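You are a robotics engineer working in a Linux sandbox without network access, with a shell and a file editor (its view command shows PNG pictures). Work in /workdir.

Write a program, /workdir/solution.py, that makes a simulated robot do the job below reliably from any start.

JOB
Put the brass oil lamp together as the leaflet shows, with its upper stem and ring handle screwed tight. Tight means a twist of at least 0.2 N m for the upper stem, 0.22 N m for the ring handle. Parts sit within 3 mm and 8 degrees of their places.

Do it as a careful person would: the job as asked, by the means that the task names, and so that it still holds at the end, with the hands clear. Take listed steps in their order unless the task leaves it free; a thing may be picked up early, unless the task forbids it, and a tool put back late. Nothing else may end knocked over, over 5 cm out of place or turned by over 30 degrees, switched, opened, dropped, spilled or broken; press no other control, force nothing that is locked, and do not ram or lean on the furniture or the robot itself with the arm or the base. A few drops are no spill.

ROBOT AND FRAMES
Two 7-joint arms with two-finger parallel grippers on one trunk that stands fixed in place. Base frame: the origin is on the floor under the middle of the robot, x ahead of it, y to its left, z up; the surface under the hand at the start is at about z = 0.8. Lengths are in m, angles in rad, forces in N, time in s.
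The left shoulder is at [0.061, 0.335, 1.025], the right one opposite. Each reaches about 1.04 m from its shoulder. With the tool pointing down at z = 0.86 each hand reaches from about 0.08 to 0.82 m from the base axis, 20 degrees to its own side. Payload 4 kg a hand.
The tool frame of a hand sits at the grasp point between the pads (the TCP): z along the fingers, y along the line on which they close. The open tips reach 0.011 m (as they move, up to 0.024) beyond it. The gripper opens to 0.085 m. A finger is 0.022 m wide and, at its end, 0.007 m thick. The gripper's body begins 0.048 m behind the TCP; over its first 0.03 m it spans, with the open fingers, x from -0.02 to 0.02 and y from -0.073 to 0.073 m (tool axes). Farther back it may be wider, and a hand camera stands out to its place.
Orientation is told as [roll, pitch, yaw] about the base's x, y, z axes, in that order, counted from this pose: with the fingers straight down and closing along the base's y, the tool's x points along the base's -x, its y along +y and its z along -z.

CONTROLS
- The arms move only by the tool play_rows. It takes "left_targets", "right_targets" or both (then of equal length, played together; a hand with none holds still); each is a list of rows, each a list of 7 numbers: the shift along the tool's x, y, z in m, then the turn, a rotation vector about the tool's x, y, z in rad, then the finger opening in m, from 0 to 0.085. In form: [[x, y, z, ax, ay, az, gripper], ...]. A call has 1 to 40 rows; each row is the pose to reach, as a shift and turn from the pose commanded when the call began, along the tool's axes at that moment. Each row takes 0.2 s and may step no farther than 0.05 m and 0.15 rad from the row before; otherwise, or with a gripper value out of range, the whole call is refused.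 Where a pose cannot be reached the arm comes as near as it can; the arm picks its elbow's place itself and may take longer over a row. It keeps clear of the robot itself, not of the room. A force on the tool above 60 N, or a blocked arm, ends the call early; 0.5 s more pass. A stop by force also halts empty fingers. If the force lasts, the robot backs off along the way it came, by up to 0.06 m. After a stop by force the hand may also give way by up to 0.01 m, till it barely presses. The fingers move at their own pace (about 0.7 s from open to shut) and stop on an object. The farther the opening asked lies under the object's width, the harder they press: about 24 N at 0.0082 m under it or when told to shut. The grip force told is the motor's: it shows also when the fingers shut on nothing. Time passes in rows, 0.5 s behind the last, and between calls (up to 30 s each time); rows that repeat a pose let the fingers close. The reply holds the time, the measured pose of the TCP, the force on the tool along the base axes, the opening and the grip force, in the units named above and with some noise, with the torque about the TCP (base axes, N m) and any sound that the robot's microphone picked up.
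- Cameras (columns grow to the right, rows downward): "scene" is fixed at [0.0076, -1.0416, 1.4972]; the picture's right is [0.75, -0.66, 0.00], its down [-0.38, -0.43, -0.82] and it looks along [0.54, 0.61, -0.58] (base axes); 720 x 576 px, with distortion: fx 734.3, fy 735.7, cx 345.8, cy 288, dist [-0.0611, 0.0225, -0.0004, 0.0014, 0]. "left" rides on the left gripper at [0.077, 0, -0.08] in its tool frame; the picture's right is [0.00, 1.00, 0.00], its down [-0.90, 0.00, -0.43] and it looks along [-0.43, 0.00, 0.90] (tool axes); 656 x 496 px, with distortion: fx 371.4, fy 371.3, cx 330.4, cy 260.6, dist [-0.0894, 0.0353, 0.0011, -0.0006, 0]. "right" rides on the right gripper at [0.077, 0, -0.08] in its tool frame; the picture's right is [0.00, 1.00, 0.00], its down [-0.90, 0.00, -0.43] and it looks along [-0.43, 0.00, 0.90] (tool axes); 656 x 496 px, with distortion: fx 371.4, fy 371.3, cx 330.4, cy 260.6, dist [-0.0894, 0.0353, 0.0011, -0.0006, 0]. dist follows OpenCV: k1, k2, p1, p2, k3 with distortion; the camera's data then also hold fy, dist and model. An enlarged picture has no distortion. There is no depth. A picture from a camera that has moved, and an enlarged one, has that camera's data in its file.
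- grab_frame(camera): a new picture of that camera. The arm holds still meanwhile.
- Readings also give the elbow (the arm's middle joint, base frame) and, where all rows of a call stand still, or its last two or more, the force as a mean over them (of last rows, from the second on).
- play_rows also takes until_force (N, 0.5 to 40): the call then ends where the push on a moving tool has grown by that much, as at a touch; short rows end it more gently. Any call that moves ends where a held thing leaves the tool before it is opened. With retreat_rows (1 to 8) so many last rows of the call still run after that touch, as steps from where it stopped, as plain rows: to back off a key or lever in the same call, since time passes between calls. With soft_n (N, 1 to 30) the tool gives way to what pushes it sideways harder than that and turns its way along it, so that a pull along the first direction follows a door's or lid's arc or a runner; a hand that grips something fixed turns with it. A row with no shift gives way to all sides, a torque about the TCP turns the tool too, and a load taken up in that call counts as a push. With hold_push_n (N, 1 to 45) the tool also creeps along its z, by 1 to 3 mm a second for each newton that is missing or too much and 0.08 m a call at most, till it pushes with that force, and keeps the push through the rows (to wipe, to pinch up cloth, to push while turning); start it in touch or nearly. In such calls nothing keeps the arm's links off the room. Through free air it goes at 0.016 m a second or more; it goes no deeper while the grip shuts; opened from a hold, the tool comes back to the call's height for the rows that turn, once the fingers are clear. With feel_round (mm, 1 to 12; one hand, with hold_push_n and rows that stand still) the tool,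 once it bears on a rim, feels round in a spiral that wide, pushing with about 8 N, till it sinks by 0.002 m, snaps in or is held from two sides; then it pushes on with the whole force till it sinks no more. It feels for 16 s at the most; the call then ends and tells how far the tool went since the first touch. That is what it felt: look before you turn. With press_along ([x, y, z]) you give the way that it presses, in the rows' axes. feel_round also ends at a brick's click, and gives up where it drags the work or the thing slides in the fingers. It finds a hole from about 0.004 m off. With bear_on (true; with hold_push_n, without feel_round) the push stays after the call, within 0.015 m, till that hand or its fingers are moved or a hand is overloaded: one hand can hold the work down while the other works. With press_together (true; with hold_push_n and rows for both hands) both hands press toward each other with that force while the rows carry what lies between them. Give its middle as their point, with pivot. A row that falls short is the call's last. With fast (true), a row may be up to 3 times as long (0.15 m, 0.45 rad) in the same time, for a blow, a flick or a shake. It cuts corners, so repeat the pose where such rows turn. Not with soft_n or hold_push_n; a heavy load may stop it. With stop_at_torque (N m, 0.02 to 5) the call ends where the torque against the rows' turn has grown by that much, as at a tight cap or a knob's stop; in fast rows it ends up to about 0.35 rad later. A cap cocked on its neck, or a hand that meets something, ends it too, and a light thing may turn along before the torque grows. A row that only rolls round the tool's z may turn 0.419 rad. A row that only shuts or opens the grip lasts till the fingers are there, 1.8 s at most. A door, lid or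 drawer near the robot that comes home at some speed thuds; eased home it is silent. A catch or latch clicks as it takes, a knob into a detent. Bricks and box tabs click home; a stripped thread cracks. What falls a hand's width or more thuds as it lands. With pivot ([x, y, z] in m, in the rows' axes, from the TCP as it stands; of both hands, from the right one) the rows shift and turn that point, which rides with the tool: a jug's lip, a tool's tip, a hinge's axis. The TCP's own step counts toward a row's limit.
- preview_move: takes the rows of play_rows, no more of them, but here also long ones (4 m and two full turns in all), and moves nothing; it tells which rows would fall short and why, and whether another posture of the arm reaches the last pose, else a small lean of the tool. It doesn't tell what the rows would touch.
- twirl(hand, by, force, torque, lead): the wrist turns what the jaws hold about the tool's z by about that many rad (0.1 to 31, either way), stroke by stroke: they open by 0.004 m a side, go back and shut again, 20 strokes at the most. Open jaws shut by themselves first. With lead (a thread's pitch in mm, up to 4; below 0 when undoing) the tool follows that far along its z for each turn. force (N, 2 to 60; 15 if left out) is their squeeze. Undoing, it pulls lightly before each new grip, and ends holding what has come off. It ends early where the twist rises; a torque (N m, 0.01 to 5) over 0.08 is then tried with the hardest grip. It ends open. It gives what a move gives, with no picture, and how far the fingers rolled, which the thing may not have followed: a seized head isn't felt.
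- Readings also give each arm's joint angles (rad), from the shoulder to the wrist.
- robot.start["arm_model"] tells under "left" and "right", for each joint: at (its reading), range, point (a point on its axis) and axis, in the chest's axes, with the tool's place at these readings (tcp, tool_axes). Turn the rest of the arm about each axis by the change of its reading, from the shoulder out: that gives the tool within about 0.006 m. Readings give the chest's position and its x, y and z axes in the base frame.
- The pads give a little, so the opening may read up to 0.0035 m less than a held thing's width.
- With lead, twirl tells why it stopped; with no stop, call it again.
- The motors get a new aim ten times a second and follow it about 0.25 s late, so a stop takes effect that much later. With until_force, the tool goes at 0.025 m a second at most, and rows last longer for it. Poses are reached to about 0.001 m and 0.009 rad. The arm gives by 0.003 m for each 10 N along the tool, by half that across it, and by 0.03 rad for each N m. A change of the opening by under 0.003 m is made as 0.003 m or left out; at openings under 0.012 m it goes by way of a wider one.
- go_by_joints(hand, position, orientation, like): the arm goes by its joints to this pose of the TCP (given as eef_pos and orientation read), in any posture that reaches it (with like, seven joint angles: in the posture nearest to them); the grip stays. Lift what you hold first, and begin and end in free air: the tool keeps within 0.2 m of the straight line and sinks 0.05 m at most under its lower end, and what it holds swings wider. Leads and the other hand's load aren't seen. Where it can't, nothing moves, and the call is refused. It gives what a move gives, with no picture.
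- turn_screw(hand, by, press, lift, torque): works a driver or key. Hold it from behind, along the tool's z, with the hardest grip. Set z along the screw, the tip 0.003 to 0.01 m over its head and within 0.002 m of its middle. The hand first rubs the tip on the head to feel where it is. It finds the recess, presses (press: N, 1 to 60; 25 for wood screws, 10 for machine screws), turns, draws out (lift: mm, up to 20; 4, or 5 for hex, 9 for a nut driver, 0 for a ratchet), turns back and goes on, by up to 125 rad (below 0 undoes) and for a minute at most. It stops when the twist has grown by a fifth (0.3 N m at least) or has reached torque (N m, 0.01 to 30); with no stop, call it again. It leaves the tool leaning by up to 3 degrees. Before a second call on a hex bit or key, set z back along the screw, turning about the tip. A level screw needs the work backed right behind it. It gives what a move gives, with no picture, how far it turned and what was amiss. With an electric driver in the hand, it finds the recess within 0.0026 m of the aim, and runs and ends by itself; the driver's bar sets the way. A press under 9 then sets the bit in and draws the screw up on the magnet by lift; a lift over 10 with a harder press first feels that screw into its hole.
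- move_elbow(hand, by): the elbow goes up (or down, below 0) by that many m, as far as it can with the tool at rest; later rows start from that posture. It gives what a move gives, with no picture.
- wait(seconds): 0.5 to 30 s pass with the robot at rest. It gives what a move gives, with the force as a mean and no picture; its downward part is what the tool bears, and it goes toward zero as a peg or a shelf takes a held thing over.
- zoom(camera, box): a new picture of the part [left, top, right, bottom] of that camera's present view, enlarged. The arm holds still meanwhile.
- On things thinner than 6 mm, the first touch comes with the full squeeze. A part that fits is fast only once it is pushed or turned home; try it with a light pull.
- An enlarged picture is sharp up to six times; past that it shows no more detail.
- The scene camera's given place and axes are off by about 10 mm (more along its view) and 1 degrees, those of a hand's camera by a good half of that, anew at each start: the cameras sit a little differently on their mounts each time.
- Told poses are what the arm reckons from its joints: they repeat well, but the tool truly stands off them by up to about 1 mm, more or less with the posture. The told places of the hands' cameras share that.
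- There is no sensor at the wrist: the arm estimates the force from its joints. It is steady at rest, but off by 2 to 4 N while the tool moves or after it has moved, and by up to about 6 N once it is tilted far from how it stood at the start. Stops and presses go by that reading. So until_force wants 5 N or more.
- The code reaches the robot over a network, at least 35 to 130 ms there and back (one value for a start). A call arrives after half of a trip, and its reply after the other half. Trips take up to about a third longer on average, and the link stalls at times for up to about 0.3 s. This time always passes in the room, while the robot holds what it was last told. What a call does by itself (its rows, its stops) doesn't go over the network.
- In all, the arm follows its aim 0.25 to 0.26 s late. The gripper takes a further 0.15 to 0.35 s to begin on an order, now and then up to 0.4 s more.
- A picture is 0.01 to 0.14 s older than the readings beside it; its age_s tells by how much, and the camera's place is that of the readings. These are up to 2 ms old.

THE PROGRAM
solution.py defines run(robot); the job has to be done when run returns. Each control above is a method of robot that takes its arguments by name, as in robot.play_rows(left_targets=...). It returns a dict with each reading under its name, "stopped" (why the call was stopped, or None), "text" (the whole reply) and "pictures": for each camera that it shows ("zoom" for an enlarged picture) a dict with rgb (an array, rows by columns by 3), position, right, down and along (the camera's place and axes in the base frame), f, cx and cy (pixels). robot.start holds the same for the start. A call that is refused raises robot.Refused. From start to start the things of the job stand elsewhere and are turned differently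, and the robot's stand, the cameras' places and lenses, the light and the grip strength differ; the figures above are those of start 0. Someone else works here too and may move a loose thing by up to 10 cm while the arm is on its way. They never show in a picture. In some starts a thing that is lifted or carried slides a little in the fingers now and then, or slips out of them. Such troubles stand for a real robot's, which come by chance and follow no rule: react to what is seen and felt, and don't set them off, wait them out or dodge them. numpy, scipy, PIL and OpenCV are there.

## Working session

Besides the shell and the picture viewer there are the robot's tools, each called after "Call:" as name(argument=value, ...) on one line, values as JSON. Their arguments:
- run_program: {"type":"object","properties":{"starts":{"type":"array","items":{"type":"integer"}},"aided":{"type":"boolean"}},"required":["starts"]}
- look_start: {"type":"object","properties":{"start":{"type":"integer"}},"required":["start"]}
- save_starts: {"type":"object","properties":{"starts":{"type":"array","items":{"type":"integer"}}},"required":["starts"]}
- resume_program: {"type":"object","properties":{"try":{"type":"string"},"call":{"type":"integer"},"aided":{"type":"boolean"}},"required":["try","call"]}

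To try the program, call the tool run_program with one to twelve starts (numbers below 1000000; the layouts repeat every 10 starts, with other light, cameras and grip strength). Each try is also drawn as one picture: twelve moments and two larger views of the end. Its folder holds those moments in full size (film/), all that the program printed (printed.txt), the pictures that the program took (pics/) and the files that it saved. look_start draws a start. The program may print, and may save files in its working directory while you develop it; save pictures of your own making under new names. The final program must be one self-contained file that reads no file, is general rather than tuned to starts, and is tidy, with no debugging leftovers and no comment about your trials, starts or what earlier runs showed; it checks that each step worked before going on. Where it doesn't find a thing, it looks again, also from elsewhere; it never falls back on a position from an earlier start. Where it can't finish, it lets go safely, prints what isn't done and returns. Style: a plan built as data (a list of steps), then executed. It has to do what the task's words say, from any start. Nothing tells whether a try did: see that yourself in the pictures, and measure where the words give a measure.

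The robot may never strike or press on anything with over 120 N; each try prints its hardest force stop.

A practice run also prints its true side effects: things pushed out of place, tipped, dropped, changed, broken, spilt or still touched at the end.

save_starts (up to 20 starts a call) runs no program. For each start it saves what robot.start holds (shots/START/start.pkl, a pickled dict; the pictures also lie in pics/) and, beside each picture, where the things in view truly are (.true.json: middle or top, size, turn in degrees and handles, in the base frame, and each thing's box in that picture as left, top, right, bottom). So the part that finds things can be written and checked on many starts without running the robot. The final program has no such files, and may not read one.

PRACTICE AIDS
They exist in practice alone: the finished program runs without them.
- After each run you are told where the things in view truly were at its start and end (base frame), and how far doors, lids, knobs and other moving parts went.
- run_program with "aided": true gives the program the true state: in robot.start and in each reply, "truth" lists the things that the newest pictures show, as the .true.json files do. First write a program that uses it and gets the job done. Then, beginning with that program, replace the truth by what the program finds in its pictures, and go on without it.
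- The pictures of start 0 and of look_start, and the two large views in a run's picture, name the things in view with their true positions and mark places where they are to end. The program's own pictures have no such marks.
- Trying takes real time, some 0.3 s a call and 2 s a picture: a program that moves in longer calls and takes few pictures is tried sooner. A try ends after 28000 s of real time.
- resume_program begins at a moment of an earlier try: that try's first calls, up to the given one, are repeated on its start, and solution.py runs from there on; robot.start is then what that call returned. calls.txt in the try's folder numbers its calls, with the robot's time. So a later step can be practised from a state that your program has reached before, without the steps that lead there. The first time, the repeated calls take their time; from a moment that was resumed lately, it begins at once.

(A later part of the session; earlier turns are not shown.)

```bash
cd /workdir && cat src/a_math.py src/c_parts.py src/g_arm.py
```

```text
"""Puts the brass oil lamp together as its leaflet shows."""
import contextlib
import functools
import itertools
from dataclasses import dataclass, field, replace

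import cv2
import numpy as np
from scipy import ndimage, stats
from scipy.spatial import ConvexHull, cKDTree
from scipy.spatial.transform import Rotation, Slerp

cv2.setNumThreads(1)

MM = 0.001
DEG = np.pi / 180
EX, EY, UP = np.eye(3)
HANDS = ("left", "right")
SIDE = {"left": 1, "right": -1}


# ---------------------------------------------------------------- poses

def unit(v):
    v = np.asarray(v, float)
    return v / np.maximum(np.linalg.norm(v, axis=-1, keepdims=True), 1e-12)


def ramp(x, zero, one):
    return np.clip((x - zero) / (one - zero), 0, 1)


def rot(vector):
    return Rotation.from_rotvec(vector).as_matrix()


def rotvec(R):
    return Rotation.from_matrix(R).as_rotvec()


def pose(R=np.eye(3), p=(0.0, 0.0, 0.0)):
    """A 4 x 4 pose, or a stack of them."""
    R, p = np.asarray(R), np.asarray(p)
    T = np.zeros(np.broadcast_shapes(R.shape[:-2], p.shape[:-1]) + (4, 4))
    T[..., :3, :3], T[..., :3, 3], T[..., 3, 3] = R, p, 1
    return T


def inv(T):
    R = np.swapaxes(T[..., :3, :3], -1, -2)
    return pose(R, -(R @ T[..., :3, 3:])[..., 0])


def apply(T, points):
    return np.asarray(points) @ T[:3, :3].T + T[:3, 3]


def shifted(T, by):
    return pose(T[..., :3, :3], T[..., :3, 3] + by)


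def spin(angle):
    """A turn about z."""
    return pose(rot(np.multiply.outer(angle, UP)))


def swing(a, b):
    """The shortest rotation that takes direction a to direction b."""
    axis = np.cross(a, b)
    if np.linalg.norm(axis) < 1e-9:
        axis = np.cross(a, (0.6, 0.8, 0.0))
    return rot(unit(axis) * angle_between(a, b))


def angle_between(a, b):
    return np.arccos(np.clip((unit(a) * unit(b)).sum(-1), -1, 1))


def wrap(angle, period=2 * np.pi):
    return (angle + period / 2) % period - period / 2


def heading(T):
    """How far a roughly upright pose is turned about the vertical."""
    return np.arctan2(T[1, 0] - T[0, 1], T[0, 0] + T[1, 1])


def thin_out(points, cell):
    """One point for each cell of a grid."""
    key = np.floor(points / cell).astype(np.int64) @ np.array([1 << 40, 1 << 20, 1])
    return points[np.unique(key, return_index=True)[1]]



# ---------------------------------------------------------------- the lamp's parts, in mm, each standing upright

@dataclass(eq=False)
class Kind:
    """A sort of part.

    grips: (width, heading of the closing line in degrees, lowest and highest place that the pads touch).
    turns: how many turns about its axis look alike, 0 for a round part.
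    brass: the heights between which it always shows brass.
    """
    name: str
    shape: Shape
    grips: list
    turns: int = 0
    flips: bool = False
    count: int = 1
    brass: tuple = (0, 200)

    @property
    def height(self):
        return self.shape.high[2]


def font_lofts():
    lofts = [lathe([(4.3, 0), (14.7, 0), (24.4, 6), (27.5, 15.6), (26.5, 24), (25.1, 40), (21.8, 40), (21.8, 6),
                    (7, 6), (7, 34), (4.3, 34)])]
    for quarter in spin(np.arange(4) * np.pi / 2):
        lofts += [apply(quarter, loft) for loft in (
            tube((24, 0, 14.9), (42.5, 0, 13.2), 4.7), tube((42.5, 0, 13.2), (55.5, 0, 21), 4.7),
            lathe([(0, 21), (5.7, 21), (9, 25.2), (9, 40), (5.2, 40), (5.2, 29), (0, 29)], 20,
                  pose(p=CUP_RADIUS * EX)))]
    return lofts


def bar_lofts():
    lofts = [lathe([(4.3, 0), (10, 0), (10, 14.2), (4.3, 14.2)])]
    for x in (SLOT_RADIUS / MM, -SLOT_RADIUS / MM):
        lofts += [prism(oblong(21.9, 2.8, np.sign(x) * 30.9), 3, 9.2),
                  prism(oblong(5.3, 12.2, x), 0.6, 16, pocket=(oblong(2.35, 8.4, x), 3))]
    return lofts


def ring_lofts():
    around = np.arange(16) * np.pi / 8
    return [lathe([(4.4, 0), (10.9, 0), (10.9, 11.8), (5.9, 18), (0, 18), (0, 10), (4.4, 10)], 24),
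            lathe(np.c_[16 + 3.25 * np.cos(around), 3.25 * np.sin(around)], 32, pose(rot(EX * np.pi / 2), UP * 34.9 * MM))]


def shade_lofts():
    half = [(7.6, 12.1), (23.8, 28.3), (26.7, 49.9), (19.9, 65.5)]
    on_edge = pose(np.array([[0.0, 0, 1], [1, 0, 0], [0, 1, 0]]))
    return [prism(half + [(0, 72.5)] + [(-y, z) for y, z in half[::-1]], -0.95, 0.95, on_edge),
            prism(oblong(7.5, 6.05, 0, 6.05), -1.95, 1.95, on_edge)]


CUP_RADIUS, SLOT_RADIUS = 58 * MM, 58 * MM

FOOT = Kind("lamp foot", Shape(lathe(
    [(0, 0), (64.6, 0), (64.8, 3.8), (64.1, 6.2), (52, 13.1), (23, 20), (15.7, 23.7), (16.1, 26.1), (16.3, 27.7),
     (3.6, 27.7), (3.6, 171), (3, 172), (0, 172)], 48)), [(7.8, 0, 125, 145)])
BALUSTER = Kind("baluster", Shape(lathe(
    [(4.4, 0), (13.8, 0), (14, 3.9), (8.9, 7), (14.4, 14), (14.8, 17.6), (8.9, 31), (12.8, 33.8), (13, 38),
     (4.4, 38)])), [(32.5, 0, 13, 19)])
PAN = Kind("drip pan", Shape(lathe(
    [(4.4, 0), (30, 0), (53.7, 7.6), (54.1, 8.3), (52.8, 8.1), (30, 2), (12.1, 2), (12.1, 15.8), (4.4, 15.8)], 48)),
    [(24.2, 0, 7, 16)])
BEAD = Kind("brass bead", Shape(lathe([(4.4, 0), (9, 0), (13.2, 5), (13.2, 13), (9, 18), (4.4, 18)])),
            [(27, 0, 6, 12)], flips=True)
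FONT = Kind("oil font", Shape(*font_lofts()), [(55.4, 45, 15, 24)], turns=4)
WICK = Kind("wick holder", Shape(lathe(
    [(0, 0), (2.7, 0), (4.55, 2), (4.55, 12), (7.75, 12), (7.75, 25.6), (3.3, 28.3), (3.3, 34), (2, 36.5), (0, 36.5)], 24)),
    [(15.8, 0, 13, 25)], count=4, brass=(0, 28))
LID = Kind("font lid", Shape(lathe([(4.4, 0), (25.8, 0), (26, 2.8), (20.2, 7.7), (10, 10), (10, 20), (4.4, 20)])),
           [(20, 0, 12, 20)])
STEM = Kind("upper stem", Shape(lathe(
    [(4, 0), (12.9, 0), (12.9, 16.1), (6.8, 20), (10.5, 27.7), (6.8, 34.2), (11.9, 37), (11.9, 40), (3.75, 40),
     (3.75, 75), (3, 76), (0, 76), (0, 12), (4, 12)], 24)), [(26.2, 0, 7, 16), (7.6, 0, 48, 62)])
BAR = Kind("shade bar", Shape(*bar_lofts()), [(20, 90, 3, 13)], turns=2)
COLLAR = Kind("fluted collar", Shape(
    lathe([(4.8, 1.6), (9.4, 1.6), (14.4, 4.8), (14.4, 11.2), (13.7, 12), (4.8, 12)], 32, flutes=(8, 0.128)),
    lathe([(4.4, 1), (5.4, 0), (8.9, 0), (8.9, 1.6), (4.4, 1.6)])), [(27, 22.5, 5.5, 11.5), (29, 0, 5.5, 11.5)], turns=8)
RING = Kind("ring handle", Shape(*ring_lofts()), [(22, 90, 3, 11), (22, 0, 2, 10), (6.4, 90, 46, 53), (38.5, 0, 34, 36)],
            turns=2)
SHADE = Kind("lamp shade", Shape(*shade_lofts()), [(2, 0, 50, 62)], turns=2, count=2, brass=(13, 74))
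KINDS = (FOOT, FONT, PAN, BAR, SHADE, LID, STEM, RING, BALUSTER, BEAD, COLLAR, WICK)


@dataclass(eq=False)
class Thing:
    """One part: its pose, the part that bears it once it is mounted, and whether it has gone astray."""
    kind: Kind
    T: np.ndarray
    host: "Thing" = None
    lost: bool = False

    @property
    def body(self):
        return self.kind.shape, self.T

    @property
    def middle(self):
        return apply(self.T, self.kind.shape.middle)

    @property
    def corners(self):
        return apply(self.T, self.kind.shape.vertices)


# ---------------------------------------------------------------- the gripper, in its tool frame

CAMERA = pose(rot(rotvec(np.array([[0, -0.9026, -0.4305], [1, 0, 0], [0, -0.4305, 0.9026]]))), (0.077, 0.0, -0.081))
WIDE_OPEN = 0.085


def fingertip(gap):
    """How far beyond the TCP the fingers reach."""
    return np.sqrt(0.05706 ** 2 - (0.0375 - (WIDE_OPEN - gap) / 2) ** 2) - 0.032


def gripper_boxes(gap):
    """Lower and upper corners of boxes that hold the half of the hand at positive y."""
    tip, y = fingertip(gap) / MM, gap / 2 / MM
    boxes = [((-11, y, tip - 38), (11, y + 7.5, tip)),
             ((-8, y, tip - 38), (8, y + 13.5, tip - 12)),
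             ((-14, y + 1, tip - 58), (14, y + 32, tip - 36)),
             ((-20, min(y + 1, 7 + y / 3), -48), (20, y + 22, tip - 42)),
             ((-21, -75, -82), (21, 75, -47)),
             ((-54, -30, -122), (0, 30, -78)),
             ((0, -25, -120), (97, 25, -77)),
             ((0, -50, -165), (93, 50, -130)),
             ((-46, -46, -330), (46, 46, -82))]
    return np.moveaxis(np.array(boxes, np.float32), 1, 0) * MM


@functools.cache
def finger_shape(gap_mm, boxes=3):
    """The fingers, or with more of the boxes the whole hand."""
    low, high = gripper_boxes(gap_mm * MM)[:, :boxes] / MM
    return Shape(*[prism(oblong((b[0] - a[0]) / 2 + 1.5, (b[1] - a[1]) / 2 + 0.7, 0, side * (a[1] + b[1]) / 2), a[2], b[2] + 1.5)
                   for a, b in zip(low, high) for side in (1, -1)])


def fingers_in(view):
    """The fingers that stand in a hand camera's own picture."""
    return [(finger_shape(round(view.gap / MM)), view.tool)]


def hand_room(tools, gap, points, most=30 * MM):
    """For each tool pose, how far the hand stays from the nearest of these points; below zero if it is inside."""
    low, high = gripper_boxes(gap)
    room = np.full(len(tools), most)
    points = points.astype(np.float32)
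    for first in range(0, len(tools), 40):
        T = tools[first:first + 40].astype(np.float32)
        local = (points - T[:, None, :3, 3]) @ T[:, :3, :3]
        local[..., 1] = np.abs(local[..., 1])
        k, n = np.nonzero(((local > low.min(0) - most) & (local < high.max(0) + most)).all(-1))
        out = np.maximum(low - local[k, n, None], local[k, n, None] - high)
        distance = np.sqrt((np.maximum(out, 0) ** 2).sum(-1)) + np.minimum(out.max(-1), 0)
        np.minimum.at(room, first + k, distance.min(-1, initial=most))
    return room


@functools.lru_cache(64)
def hand_corners(gap):
    """Corners and edge middles of the hand's boxes."""
    low, high = gripper_boxes(gap)
    mix = np.array(list(itertools.product((0, 1), (0, 1), (0, 0.5, 1))))
    half = (low[:, None] + (high - low)[:, None] * mix).reshape(-1, 3)
    return np.concatenate([half, half * (1, -1, 1)])


# ---------------------------------------------------------------- one arm of the robot

class Trouble(Exception):
    """A move or a check went wrong."""


class Slip(Trouble):
    """The held thing has left the fingers."""


class Refusal(Trouble):
    """The robot would not do as it was told, and has not moved."""


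TOOL_DOWN = np.diag([-1.0, 1.0, -1.0])


def tool_pose(p, yaw, tilt):
    """The tool leaning toward the heading yaw by tilt, with its camera on the upper side."""
    R = spin(np.add(yaw, np.pi))[..., :3, :3] @ TOOL_DOWN @ rot(np.multiply.outer(tilt, EY))
    return pose(R, p)


def between(A, B, step, turn=0.12):
    """Evenly spaced poses on the straight way from A to B, without A."""
    shift, twist = B[:3, 3] - A[:3, 3], rotvec(B[:3, :3] @ A[:3, :3].T)
    count = int(max(1, np.ceil(np.linalg.norm(shift) / step), np.ceil(np.linalg.norm(twist) / turn)))
    share = np.arange(1, count + 1)[:, None] / count
    return pose(rot(share * twist) @ A[:3, :3], A[:3, 3] + share * shift)


class Arm:
    def __init__(self, robot, hand, readings):
        self.robot, self.hand, self.readings = robot, hand, readings
        chest = pose(np.array(readings["chest axes"]).T, readings["chest position"])
        self.chain = Chain(readings["arm_model"][hand], chest, SIDE[hand])
        self.lens = {key: readings["pictures"][hand][key] for key in ("f", "cx", "cy", "dist")}
        self.mount, self.camera_offset, self.offset = np.eye(4), np.zeros(3), np.zeros(3)
        self.grip, self.gain = WIDE_OPEN, np.ones(3, np.float32)
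        self.trail, self.shunned = [], []
        self.load = self.hold = self.origin = self.stance = self.other = self.rest = None

    def read(self, name):
        return np.array(self.readings[f"{self.hand}_{name}"])

    @property
    def told(self):
        return pose(Rotation.from_euler("xyz", self.read("orientation")).as_matrix() @ TOOL_DOWN, self.read("eef_pos"))

    @property
    def T(self):
        return shifted(self.told, self.offset)

    @property
    def q(self):
        return self.read("joint angles")

    @property
    def gap(self):
        return float(self.read("finger_gap"))

    @property
    def body(self):
        return finger_shape(round(self.gap / MM), None), self.T

    @property
    def roll_left(self):
        """How far the last joint can still roll the tool clockwise."""
        return self.chain.limit[6, 1] - self.q[6] * np.sign(self.chain.axes[6] @ self.chain.home[:3, 2])

    def call(self, control, **arguments):
        """Uses a control, and checks that nothing has stopped it but what was asked to."""
        try:
            reply = getattr(self.robot, control)(**arguments)
        except self.robot.Refused as refusal:
            raise Refusal(f"{control} was refused: {refusal}") from None
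        self.readings.update({key: value for key, value in reply.items() if key != "pictures"})
        stopped, thing = reply.get("stopped") or "", self.load
        if thing:
            thing.T = self.T @ self.hold
            if "left the tool" in stopped or (self.gap < 2 * MM and thing.kind is not SHADE):
                self.load, thing.lost = None, True
                raise Slip(f"the {thing.kind.name} slipped out of the fingers")
        if stopped and not {"until_force", "stop_at_torque", "feel_round"} & set(arguments):
            raise Trouble(f"the {self.hand} arm was stopped: {stopped}")
        return reply

    def play(self, steps, **options):
        """Plays rows of shifts and turns; tells whether they ended early."""
        rows = np.c_[steps, np.full(len(steps), self.grip)].tolist()
        return bool(self.call("play_rows", **{f"{self.hand}_targets": rows}, **options)["stopped"])

    def rows(self, tools, **options):
        """Takes the tool through these poses; tells whether a touch stopped it."""
        for first in range(0, len(tools), 40):
            D = inv(tools[first - 1] if first else self.T) @ tools[first:first + 40]
            if self.play(np.c_[D[:, :3, 3], rotvec(D[:, :3, :3])], **options):
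                return True
        if np.linalg.norm((tools[-1] - self.T)[:3, 3]) > 12 * MM:
            raise Trouble(f"the {self.hand} arm fell short")
        return False

    def line(self, goal, step=0.02, **options):
        return self.rows(between(self.T, goal, step), **options)

    def roll(self, by, step, lead=0.0, **options):
        """Turns the tool about its own axis, advancing by lead for each turn; tells whether a twist stopped it."""
        angles = np.linspace(0, by, 1 + int(np.ceil(abs(by) / step)))[1:]
        return self.play(np.outer(angles, (0, 0, lead / (2 * np.pi), 0, 0, 1)), **options)

    def fingers(self, opening):
        opening = float(np.clip(opening, 0, WIDE_OPEN))
        if opening != self.grip:
            self.grip = opening
            self.play(np.zeros((1, 6)))

    def swing_to(self, q):
        """Goes by the joints to this posture."""
        T = self.chain.forward(q[None])[0][0]
        angles = Rotation.from_matrix(T[:3, :3] @ TOOL_DOWN).as_euler("xyz")
        self.call("go_by_joints", hand=self.hand, position=T[:3, 3].tolist(), orientation=angles.tolist(), like=q.tolist())

    def correct(self, view):
        view.T = shifted(view.told @ self.mount, self.camera_offset + self.offset)
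        view.tool, view.gain = shifted(view.told_tool, self.offset), self.gain
        return view

    def frame(self):
        picture = self.call("grab_frame", camera=self.hand)["pictures"][self.hand]
        return self.correct(View(picture, self.hand, self.gap, self.told))

    def zoom(self, centre, radius):
        """An enlarged picture of the ball about centre."""
        lens, size = self.lens, np.array([656, 496])
        x = apply(inv(self.T @ CAMERA @ self.mount), centre)
        uv = x[:2] / max(x[2], 0.03)
        spread = min(uv @ uv, 1.5)
        uv = uv * (1 + lens["dist"][0] * spread + lens["dist"][1] * spread ** 2) * lens["f"] + (lens["cx"], lens["cy"])
        half = np.clip(lens["f"] * radius / max(x[2], 0.03), 41, 248) * size / size[1]
        uv = np.clip(uv, half, size - half)
        box = np.r_[uv - half, uv + half].round().astype(int).tolist()
        picture = self.call("zoom", camera=self.hand, box=box)["pictures"]["zoom"]
        return self.correct(View(picture, self.hand, self.gap, self.told))
```

```bash
cd /workdir && cat src/h_bench.py src/k_grasp.py
```

```text
# ---------------------------------------------------------------- what stands on the table, and ways round it

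MAT_THICKNESS = 14 * MM
SHADE_BLOCK = Shape(prism(oblong(8, 13.5), 0, 13))
FIELD_ORIGIN, FIELD_SIZE = np.array([0.36, -0.64]), np.array([0.70, 1.28])


class Bench:
    """The table with its mats, the lamp's parts and everything else that is in the way."""

    def __init__(self):
        self.table, self.edge = 0.8, (0.0, 0.0)
        self.mats, self.blocks, self.things = [], [], []
        self.clutter, self.spot, self.done, self.tried = np.empty((0, 3)), None, {}, []

    def part(self, kind):
        return next(thing for thing in self.things if thing.kind is kind)

    @property
    def loose(self):
        return [thing for thing in self.things if thing not in self.done.values()]

    @property
    def missing(self):
        """The sorts of part whose place is not known, once for each piece."""
        return [kind for kind in KINDS for _ in range(kind.count - sum(thing.kind is kind for thing in self.things))]

    def add(self, thing):
        """Notes a part, and the block that holds it if it is a standing shade."""
        self.things.append(thing)
        T = pose(spin(heading(thing.T))[:3, :3], (*thing.T[:2, 3], self.table + MAT_THICKNESS))
        known = any(np.linalg.norm((block - T)[:2, 3]) < 0.01 for _, block in self.blocks)
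        if thing.kind is SHADE and thing.T[2, 2] > 0.95 and not known:
            self.blocks.append((SHADE_BLOCK, T))

    def move(self, part, T):
        """Notes where a part stands; those that it bears go with it."""
        for thing in self.things:
            if thing.host is part:
                self.move(thing, T @ inv(part.T) @ thing.T)
        part.T = T

    def slide_lamp(self, by):
        foot = self.part(FOOT)
        self.move(foot, shifted(foot.T, by * (1, 1, 0)))

    def drop_lost(self):
        """Strikes off the parts that have gone astray and the steps done with them; gives those parts."""
        lost = [thing for thing in self.things if thing.lost]
        self.things = [thing for thing in self.things if not thing.lost]
        self.done = {step: thing for step, thing in self.done.items() if thing not in lost}
        return lost

    def ground(self, points, border=3 * MM):
        """The height of the table or mat under these points."""
        unseen = (np.abs(points[..., 1]) > FIELD_SIZE[1] / 2) | (points[..., 0] > FIELD_ORIGIN[0] + FIELD_SIZE[0] - 0.05)
        height = self.table + np.where(points[..., 0] > np.polyval(self.edge, points[..., 1]) - 0.02, 0.33 * unseen, -0.15)
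        for shape, T in self.mats:
            over = (np.abs(apply(inv(T), points)[..., :2]) < shape.high[:2] + border).all(-1)
            height[over] = self.table + MAT_THICKNESS
        return height

    def bodies(self, without=()):
        return self.mats + self.blocks + [thing.body for thing in self.things if thing not in without]

    def cloud(self, without=(), cell=3 * MM):
        bodies = self.bodies(without)[len(self.mats):]
        y = np.arange(-0.6, 0.6, 0.01)
        edges = [np.c_[np.polyval(self.edge, y) - 0.01, y, self.table + 0 * y]]
        edges += [apply(T, shape.edge_at[shape.edge_at[:, 2] > 0.013][::2]) for shape, T in self.mats]
        return np.concatenate([self.clutter, *edges] + [apply(T, shape.cloud(cell)) for shape, T in bodies])

    def above_ground(self, tools, points):
        """For each tool pose, how high the lowest of these points of the tool stands."""
        at = points @ np.swapaxes(tools[:, :3, :3], 1, 2) + tools[:, None, :3, 3]
        return (at[..., 2] - self.ground(at)).min(1)


class Space:
    """The free space round one arm, as the bench stands now."""
    MARGIN = 22 * MM

    def __init__(self, bench, arm):
        self.bench, self.arm = bench, arm
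        self.points = np.concatenate([bench.cloud([arm.load], 6 * MM), self.of_arm(arm.other, arm.other.q)])
        self.tree = cKDTree(self.points)
        self.load = apply(arm.hold, arm.load.kind.shape.cloud(8 * MM)) if arm.load else np.empty((0, 3))
        self.gap = max(arm.gap, arm.grip)
        self.headroom = max((kind.height for kind in bench.missing), default=0.0)

    @staticmethod
    def of_arm(arm, q, spare=0.0):
        """Points round an arm and its hand, with room to spare."""
        shell = unit([d for d in itertools.product((-1, 0, 1), repeat=3) if any(d)])
        links = arm.chain.spine(q[None])[0][:, None] + (0.075 + spare) * shell
        hand = apply(arm.chain.forward(q[None])[0][0], hand_corners(WIDE_OPEN))[::3, None] + (0.035 + spare) * shell[::2]
        return thin_out(np.concatenate([links.reshape(-1, 3), hand.reshape(-1, 3)]), 0.015)

    def distance(self, points, most):
        return np.minimum(self.tree.query(points, distance_upper_bound=most)[0], most).min(-1, initial=most)

    def room(self, q):
        """For each posture, how far arm, hand and load stay from everything."""
        tools, spine = self.arm.chain.forward(q)[0], self.arm.chain.spine(q)
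        load = self.load @ np.swapaxes(tools[:, :3, :3], 1, 2) + tools[:, None, :3, 3]
        return np.min([hand_room(tools, self.gap, self.points), self.distance(load, 0.03),
                       self.bench.above_ground(tools, np.r_[hand_corners(self.gap), self.load]) - self.headroom,
                       self.distance(spine, 0.1) - 0.06, (spine[..., 2] - self.bench.ground(spine)).min(1) - 0.06], 0)

    def raised(self, q):
        """Postures with the tool drawn back or lifted from where it is at q, and drawn in as far as the reach asks."""
        chain = self.arm.chain
        T = chain.forward(q[None])[0][0]
        inward = unit((apply(chain.chest, chain.shoulder) - T[:3, 3]) * (1, 1, 0))
        rises = self.bench.table + np.array([0.12, 0.2, 0.3, 0.4]) - T[2, 3]
        for shift in [-0.06 * T[:3, 2], 0.04 * UP, *np.outer(rises[rises > 0.05], UP)]:
            for back in (0.0, 0.04, 0.09, 0.16):
                path = chain.follow(q, between(T, shifted(T, shift + back * inward), 0.06))
                if path is not None and np.isfinite(chain.strain(path[-1])):
                    yield path[-1]
                    break

    def scattered(self, start, goal, count=6000):
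        """Postures strewn ever wider round the straight way from start to goal, clear of the trunk and over the table."""
        chain, chance = self.arm.chain, np.random.default_rng(len(self.arm.trail))
        q = start + (goal - start) * chance.random((count, 1)) + chance.normal(0, np.linspace(0.3, 0.8, count)[:, None], (count, 7))
        tools, _, joints = chain.forward(q)
        within = (np.abs(tools[:, :3, 3] - (0.6, 0.25 * chain.side, self.bench.table + 0.35)) < (0.28, 0.35, 0.25)).all(1)
        return q[np.isfinite(chain.strain(q)) & within & (joints[:, 5, 0] > 0.25) & (joints[:, 3, 1] * chain.side > 0.2)][:400]

    def route(self, start, goal):
        """Postures from start to goal between which the joints may go evenly, or None."""
        chain = self.arm.chain
        ends = chain.forward(np.array([start, goal]))[0][:, :3, 3]
        at_ends = np.minimum(self.room(np.array([start, goal])) - 3 * MM, self.MARGIN)

        def advance(a, b):
            """The last posture with room round it on the way from a to b; near the ends less room will do."""
            q = np.linspace(a, b, 3 + int(np.abs(b - a) @ (30, 30, 25, 25, 14, 14, 5)))
            away = np.linalg.norm(chain.forward(q)[0][:, None, :3, 3] - ends, axis=-1)
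            needed = np.minimum((at_ends + 0.1 * away).min(1), self.MARGIN)
            for first in range(1, len(q), 12):
                tight = self.room(q[first:first + 12]) < needed[first:first + 12]
                if tight.any():
                    return q[max(first + tight.argmax() - 2, 0)]
            return b

        def grow(tree, target):
            way = min(tree, key=lambda way: effort(way[-1], target))
            tree.append([*way, advance(way[-1], target)])
            return tree[-1]

        def shortened(way):
            far = next(k for k in range(len(way) - 1, 0, -1) if k == 1 or advance(way[0], way[k]) is way[k])
            return [way[0], *(shortened(way[far:]) if far < len(way) - 1 else way[-1:])]

        if advance(start, goal) is goal:
            return [start, goal]
        trees = [[[end]] + [[end, q] for q in self.raised(end) if advance(end, q) is q] for end in (start, goal)]
        for out, home in sorted(itertools.product(*trees), key=lambda pair: way_length(pair[0] + pair[1][::-1]))[1:]:
            if advance(out[-1], home[-1]) is home[-1]:
                return out + home[::-1]
        for target in (*self.raised((start + goal) / 2), *self.arm.trail[:-7:-1], *self.scattered(start, goal)):
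            for side in (0, 1):
                grown = grow(trees[side], target)
                met = grow(trees[1 - side], grown[-1])
                if met[-1] is grown[-1]:
                    return shortened((grown + met[-2::-1])[::1 - 2 * side])
        return None


def way_length(postures):
    return sum(effort(a, b) + 0.3 for a, b in zip(postures, postures[1:]))


def effort(a, b):
    """A measure of the way between postures."""
    return np.linalg.norm((b - a) * (1, 1, 1, 1, 0.7, 0.7, 0.5), axis=-1)


def go_evenly(arm, goal):
    """Takes the arm to a posture with all joints moving evenly: by rows if it is near, else by the joints."""
    start = arm.q
    arm.trail.append(start)
    pieces = int(np.ceil(np.abs(goal - start) @ (1, 1, 1, 1, 0.6, 0.6, 0.2) / 2.5))
    for q in np.linspace(start, goal, pieces + 1)[1:]:
        tools = arm.chain.forward(np.linspace(arm.q, q, 3 + int(10 * np.abs(q - arm.q).sum())))[0]
        tools = shifted(tools, arm.T[:3, 3] - tools[0, :3, 3])
        by_rows = arm.chain.follow(arm.q, tools[1::3]) if np.abs(q - arm.q).max() < 0.9 else None
        if by_rows is None or np.abs(by_rows[-1] - q).max() > 0.2:
            with contextlib.suppress(Refusal):
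                arm.swing_to(q)
                continue
        arm.rows(spaced(tools))


def spaced(tools, step=0.03, turn=0.11):
    """Poses along a path, as far apart as a row may go."""
    D = inv(tools[:-1]) @ tools[1:]
    length = np.maximum(np.linalg.norm(D[:, :3, 3], axis=1) / step, np.linalg.norm(rotvec(D[:, :3, :3]), axis=1) / turn)
    total = np.r_[0, np.cumsum(length + 1e-6)]
    at = np.linspace(0, total[-1], int(total[-1]) + 2)[1:]
    return pose(Slerp(total, Rotation.from_matrix(tools[:, :3, :3]))(at).as_matrix(),
                np.stack([np.interp(at, total, tools[:, k, 3]) for k in range(3)], 1))


# ---------------------------------------------------------------- ways to hold a part

PAD_HALF, PAD_LENGTH = 11 * MM, 37 * MM


@dataclass
class Holds:
    """Tool poses in a part's frame with the widths held and how poor each is; any of turns may be applied to them."""
    poses: np.ndarray
    widths: np.ndarray
    costs: np.ndarray
    turns: np.ndarray

    def __getitem__(self, some):
        return Holds(self.poses[some], self.widths[some], self.costs[some], self.turns)

    def fitting(self, kind):
        """Those with which nothing but the pads comes near the part, the best first."""
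        fits, openings = np.zeros(len(self.poses), bool), np.ceil(self.widths / MM) * MM + 3 * MM
        for opening in np.unique(openings):
            fits[openings == opening] = hand_room(self.poses[openings == opening], opening, kind.shape.cloud(2.5 * MM), 2 * MM) > 1 * MM
        return self[fits][np.argsort(self.costs[fits])]


def look_alikes(kind, steps=24):
    """The turns of a sort of part that make no difference to a grip."""
    count = kind.turns or steps
    turns = spin(np.arange(count) * 2 * np.pi / count)
    return np.r_[turns, turns @ pose(np.diag([1.0, -1.0, -1.0]), UP * kind.height)] if kind.flips else turns


def as_resting(thing):
    """The look-alike of a thing's pose that comes nearest to one of its sort's resting rotations."""
    poses = thing.T @ look_alikes(thing.kind, 360)
    return poses[(poses[:, 2, :3] @ np.array(resting(thing.kind))[:, 2].T).max(1).argmax()]


@functools.cache
def grasps(kind):
    """The holds by a sort of part's listed grips, from all sides."""
    rows, offsets = [], MM * np.array(list(itertools.product((-8, -5, -2.5, 0, 2.5, 5, 8), (2, 3.5, 5.5, 8, 13))))
    for (width, closing, low, high), pitch in itertools.product(kind.grips, range(-120, 181, 5)):
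        tip, spots = fingertip(width * MM), np.outer(np.linspace(low, high, 5) * MM, UP)
        middle = pose(rot(UP * (closing - 90) * DEG) @ TOOL_DOWN @ rot(pitch * DEG * EY), spots[2])
        for across, depth in offsets[pitch % 2::2]:
            G = middle @ pose(p=(across, 0, depth - tip))
            x, _, z = apply(inv(G), spots).T
            touch = ramp(np.minimum(PAD_HALF - np.abs(x), tip - z), 0, 4.5 * MM).mean()
            if touch > 0.35:
                cost = 2.5 * (1 - touch) + 10 * abs(across) + 0.25 * min(abs(pitch - 44) * DEG, 1.5)
                rows.append((G, width * MM, cost + 0.6 * (high - low < 4)))
    return Holds(*map(np.array, zip(*rows)), look_alikes(kind)).fitting(kind)


def pinches(thing, batches=12, count=1000):
    """Holds from above for a thing as it lies, wherever the two pads meet it squarely; good enough to shift it."""
    chance, T, shape = np.random.default_rng(0), as_resting(thing), thing.kind.shape
    points, found = shape.cloud(max(1.5 * MM, shape.radius / 20)).astype(np.float32), []
    for _ in range(batches):
        yaw, tilt, across, depth = chance.uniform((0, -50 * DEG, -9 * MM, 2 * MM), (2 * np.pi, 70 * DEG, 9 * MM, 12 * MM), (count, 4)).T
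        lean = rot(np.outer(chance.normal(0, 7 * DEG, count), EX))
        tips = inv(T) @ tool_pose(apply(T, chance.choice(points, count)), yaw, tilt) @ pose(lean, np.c_[across, 0 * yaw, depth])
        x, y, z = np.moveaxis((points - tips[:, None, :3, 3].astype(np.float32)) @ tips[:, :3, :3].astype(np.float32), 2, 0)
        margin = np.minimum(PAD_HALF - np.abs(x), np.minimum(-z, PAD_LENGTH + z))
        ends, margins, centres = [], [], []
        for side in (y, -y):
            ends.append(np.where(margin > 0, side, -1).max(1))
            touched = (margin > 0) & (side > ends[-1][:, None] - 0.3 * MM)
            margins.append(np.where(touched, margin, 0).max(1))
            centres.append(np.c_[(x * touched).sum(1), (z * touched).sum(1)] / np.maximum(touched.sum(1), 1)[:, None])
        widths, margins = sum(ends), np.minimum(*margins)
        skew = np.linalg.norm(centres[0] - centres[1], axis=1) / np.maximum(widths, 5 * MM)
        good = (margins > 2 * MM) & (skew < 0.25) & (widths > 3.5 * MM) & (widths < WIDE_OPEN - 6 * MM)
        shift = np.c_[0 * yaw, (ends[0] - ends[1]) / 2, -fingertip(np.clip(widths, 0, WIDE_OPEN))]
        found.append([part[good] for part in (tips @ pose(p=shift), widths, 1.5 + 4 * skew + 2 * ramp(margins, 6 * MM, 2 * MM))])
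    return Holds(*map(np.concatenate, zip(*found)), np.eye(4)[None]).fitting(thing.kind)


# ---------------------------------------------------------------- choosing how to take a part and put it down

BACK_OFF = np.array([8, 18, 30, 45]) * MM
OVER_GROUND, BESIDE_THINGS = 0.8 * MM, 1.5 * MM


@dataclass
class Goal:
    """Poses at which a part is held, how far it goes straight up from them, and a cost for the tool's poses there."""
    poses: np.ndarray
    rise: float
    cost: callable = lambda tools: 0.0


@dataclass
class Stance:
    """How the hand stands at a part: it comes or goes open by way of back, and laden by way of above."""
    cost: float
    tool: np.ndarray
    part: np.ndarray
    opening: float
    back: np.ndarray
    above: np.ndarray
    q_back: np.ndarray
    q_above: np.ndarray


class Stances:
    """All the ways in which one arm can hold a part at a goal."""

    def __init__(self, bench, arm, thing, goal, holds, widths):
        self.bench, self.arm, self.kind, poses = bench, arm, thing.kind, goal.poses
        self.poses, self.rise, self.widths = poses, goal.rise, widths
        self.tools = poses @ holds[:, None]
        middles = (poses @ pose(p=thing.kind.shape.middle))[:, :3, 3]
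        lowest = np.array([(tools[:, 2, :3] @ self.corners(n).T).min(1) + tools[:, 2, 3] for n, tools in enumerate(self.tools)])
        free = lowest > bench.ground(middles, -0.015) + OVER_GROUND
        _, first, group = np.unique(np.c_[holds[:, :3, :3].reshape(-1, 9), widths].round(3) + 0.0, True, True, axis=0)
        reach = np.full((len(first), len(poses)), np.inf)
        np.minimum.at(reach, group.ravel(), np.where(free, 0, np.inf))
        for some in np.array_split(np.argwhere(reach == 0), 1 + reach.size // 2000):
            reach[tuple(some.T)] = self.reaches(self.tools[first[some[:, 0]], some[:, 1]])[1].min(1) if len(some) else 0
        self.rough = np.where(free, reach[group.ravel()] + goal.cost(self.tools), np.inf)
        self.bound = self.rough.min(1)
        points = np.concatenate([bench.cloud([thing]), Space.of_arm(arm.other, arm.other.rest, Space.MARGIN)])
        away = cKDTree(middles).query(points)[0]
        self.points = np.r_[points[away < 0.08], thin_out(points[(away >= 0.08) & (away < 0.45)], 8 * MM)]
        self.tree = cKDTree(self.points)
        self.found = {}

    def corners(self, n):
        return hand_corners(round(self.widths[n] + 2 * MM, 3))

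    def reaches(self, tools):
        """Postures for tool poses with their costs; those that the arm has failed to get to cost more."""
        q, low = self.arm.chain.postures(tools)
        high = self.arm.chain.postures(shifted(tools, UP * self.rise))[1]
        shunned = sum(2 * ramp(effort(q, other), 1.0, 0.3) for other in self.arm.shunned)
        across = 3 * ramp(SIDE[self.arm.hand] * tools[:, 1:2, 3], -0.15, -0.35)
        return q, (low + high) / 2 + 0.08 * effort(q, self.arm.q) + across + shunned

    def best(self, n):
        """The best stance with the n-th hold, or None."""
        if n not in self.found:
            self.found[n] = self.search(n)
        return self.found[n]

    def search(self, n):
        options = np.argsort(self.rough[n])[:min(40, np.isfinite(self.rough[n]).sum())]
        clear = self.bench.above_ground(self.tools[n, options], self.corners(n))
        options, clear = options[clear > OVER_GROUND], clear[clear > OVER_GROUND]
        room = hand_room(self.tools[n, options], self.widths[n] + 6 * MM, self.points, 10 * MM)
        costs = np.where(room > BESIDE_THINGS, self.rough[n, options] + ramp(clear, 5 * MM, OVER_GROUND) ** 2, np.inf)
        bounds, best = costs + self.cramped(room), None
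        for k in np.argsort(bounds)[:4]:
            if bounds[k] < (best.cost if best else np.inf):
                stance = self.checked(n, options[k], costs[k])
                best = stance if stance and (not best or stance.cost < best.cost) else best
        return best

    @staticmethod
    def cramped(room):
        return ramp(room, 10 * MM, BESIDE_THINGS) ** 2

    def follow(self, q, tools):
        """The postures along these tool poses if they are easy and free, else None."""
        chain = self.arm.chain
        path = chain.follow(q, tools)
        if path is None or np.isinf(chain.strain(path)).any():
            return None
        return path if self.tree.query(chain.spine(path), distance_upper_bound=0.08)[0].min() > 0.07 else None

    def checked(self, n, k, base_cost):
        tool, width = self.tools[n, k], self.widths[n]
        above = shifted(tool, np.outer(np.linspace(0, self.rise, 2 + int(self.rise / 0.015)), UP))
        laden = hand_room(above, width, self.points, 10 * MM).min()
        (q,), (costs,) = self.reaches(tool[None])
        paths = (self.follow(start, above[[0, len(above) // 2, -1]]) for start in q[np.argsort(costs)[:min(3, np.isfinite(costs).sum())]])
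        rising = next((path for path in paths if path is not None), None) if laden > BESIDE_THINGS else None
        if rising is None:
            return None
        own, best = apply(self.poses[k], self.kind.shape.cloud(3 * MM)), None
        ways = [(-tool[:3, 2], 0.0), (UP, 0.1)]
        ways += [(tool[:3, 0], 0.5), (-tool[:3, 0], 0.5)] if self.rise == 0 else []
        for spare, (way, extra) in itertools.product((18 * MM, 11 * MM, 6 * MM), ways):
            cost = base_cost + extra + 0.7 * ramp(spare, 18 * MM, 6 * MM) ** 2
            if best and cost + self.cramped(laden) >= best.cost:
                continue
            opening, back = min(width + spare, WIDE_OPEN), shifted(tool, np.outer(np.r_[0, BACK_OFF], way))
            room = min(hand_room(back, opening, self.points, 10 * MM).min(), hand_room(back[1:], opening, own, 3 * MM).min() * 4,
                       self.bench.above_ground(back, hand_corners(opening)).min() * 10, laden)
            cost += self.cramped(room)
            leaving = self.follow(rising[0], back[-1:]) if room > BESIDE_THINGS and not (best and cost >= best.cost) else None
            if leaving is not None:
                best = Stance(cost, tool, self.poses[k], opening, back[-1], above[-1], leaving[-1], rising[-1])
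        return best


@dataclass
class Transfer:
    cost: float
    arm: Arm
    thing: Thing
    hold: np.ndarray
    width: float
    pick: Stance
    place: Stance


def plan_transfer(bench, arm, thing, holds, goals, beat=np.inf):
    """The best way for one arm to take a thing by one of these holds to one of these goals, or None."""
    T = as_resting(thing)
    lever = np.cross(T[2, :3], thing.kind.shape.cloud(3 * MM).mean(0) - (holds.poses @ pose(p=0.012 * UP))[:, :3, 3])
    costs = holds.costs + np.linalg.norm(lever, axis=1) / 0.05 * (abs(T[2, 2]) < 0.8 or len(holds.turns) == 1)
    for kind, hand, hold in bench.tried:
        alike = (holds.poses[:, :3, :3] * hold[:3, :3]).sum((1, 2)) > 1 + 2 * np.cos(30 * DEG)
        costs = costs + 0.6 * (kind is thing.kind and hand == arm.hand) * alike
    picks, best = Stances(bench, arm, thing, Goal(T @ holds.turns, 0.035), holds.poses, holds.widths), None
    for goal in goals:
        some = [n for n in np.nonzero(costs + picks.bound < beat)[0] if picks.found.get(n, True)]
        if not some:
            break
        places = Stances(bench, arm, thing, goal, holds.poses[some], holds.widths[some])
        bound = (costs + picks.bound)[some] + places.bound
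        for m in np.argsort(bound):
            if bound[m] >= beat:
                break
            n = some[m]
            pick = picks.best(n)
            place = pick and costs[n] + pick.cost + places.bound[m] < beat and places.best(m)
            cost = costs[n] + pick.cost + place.cost + 0.15 * max(effort(pick.q_above, place.q_above) - 1.5, 0) if place else np.inf
            if cost < beat:
                best = Transfer(cost, arm, thing, holds.poses[n], holds.widths[n], pick, place)
                beat = 0.9 * best.cost - 0.1
    return best
```

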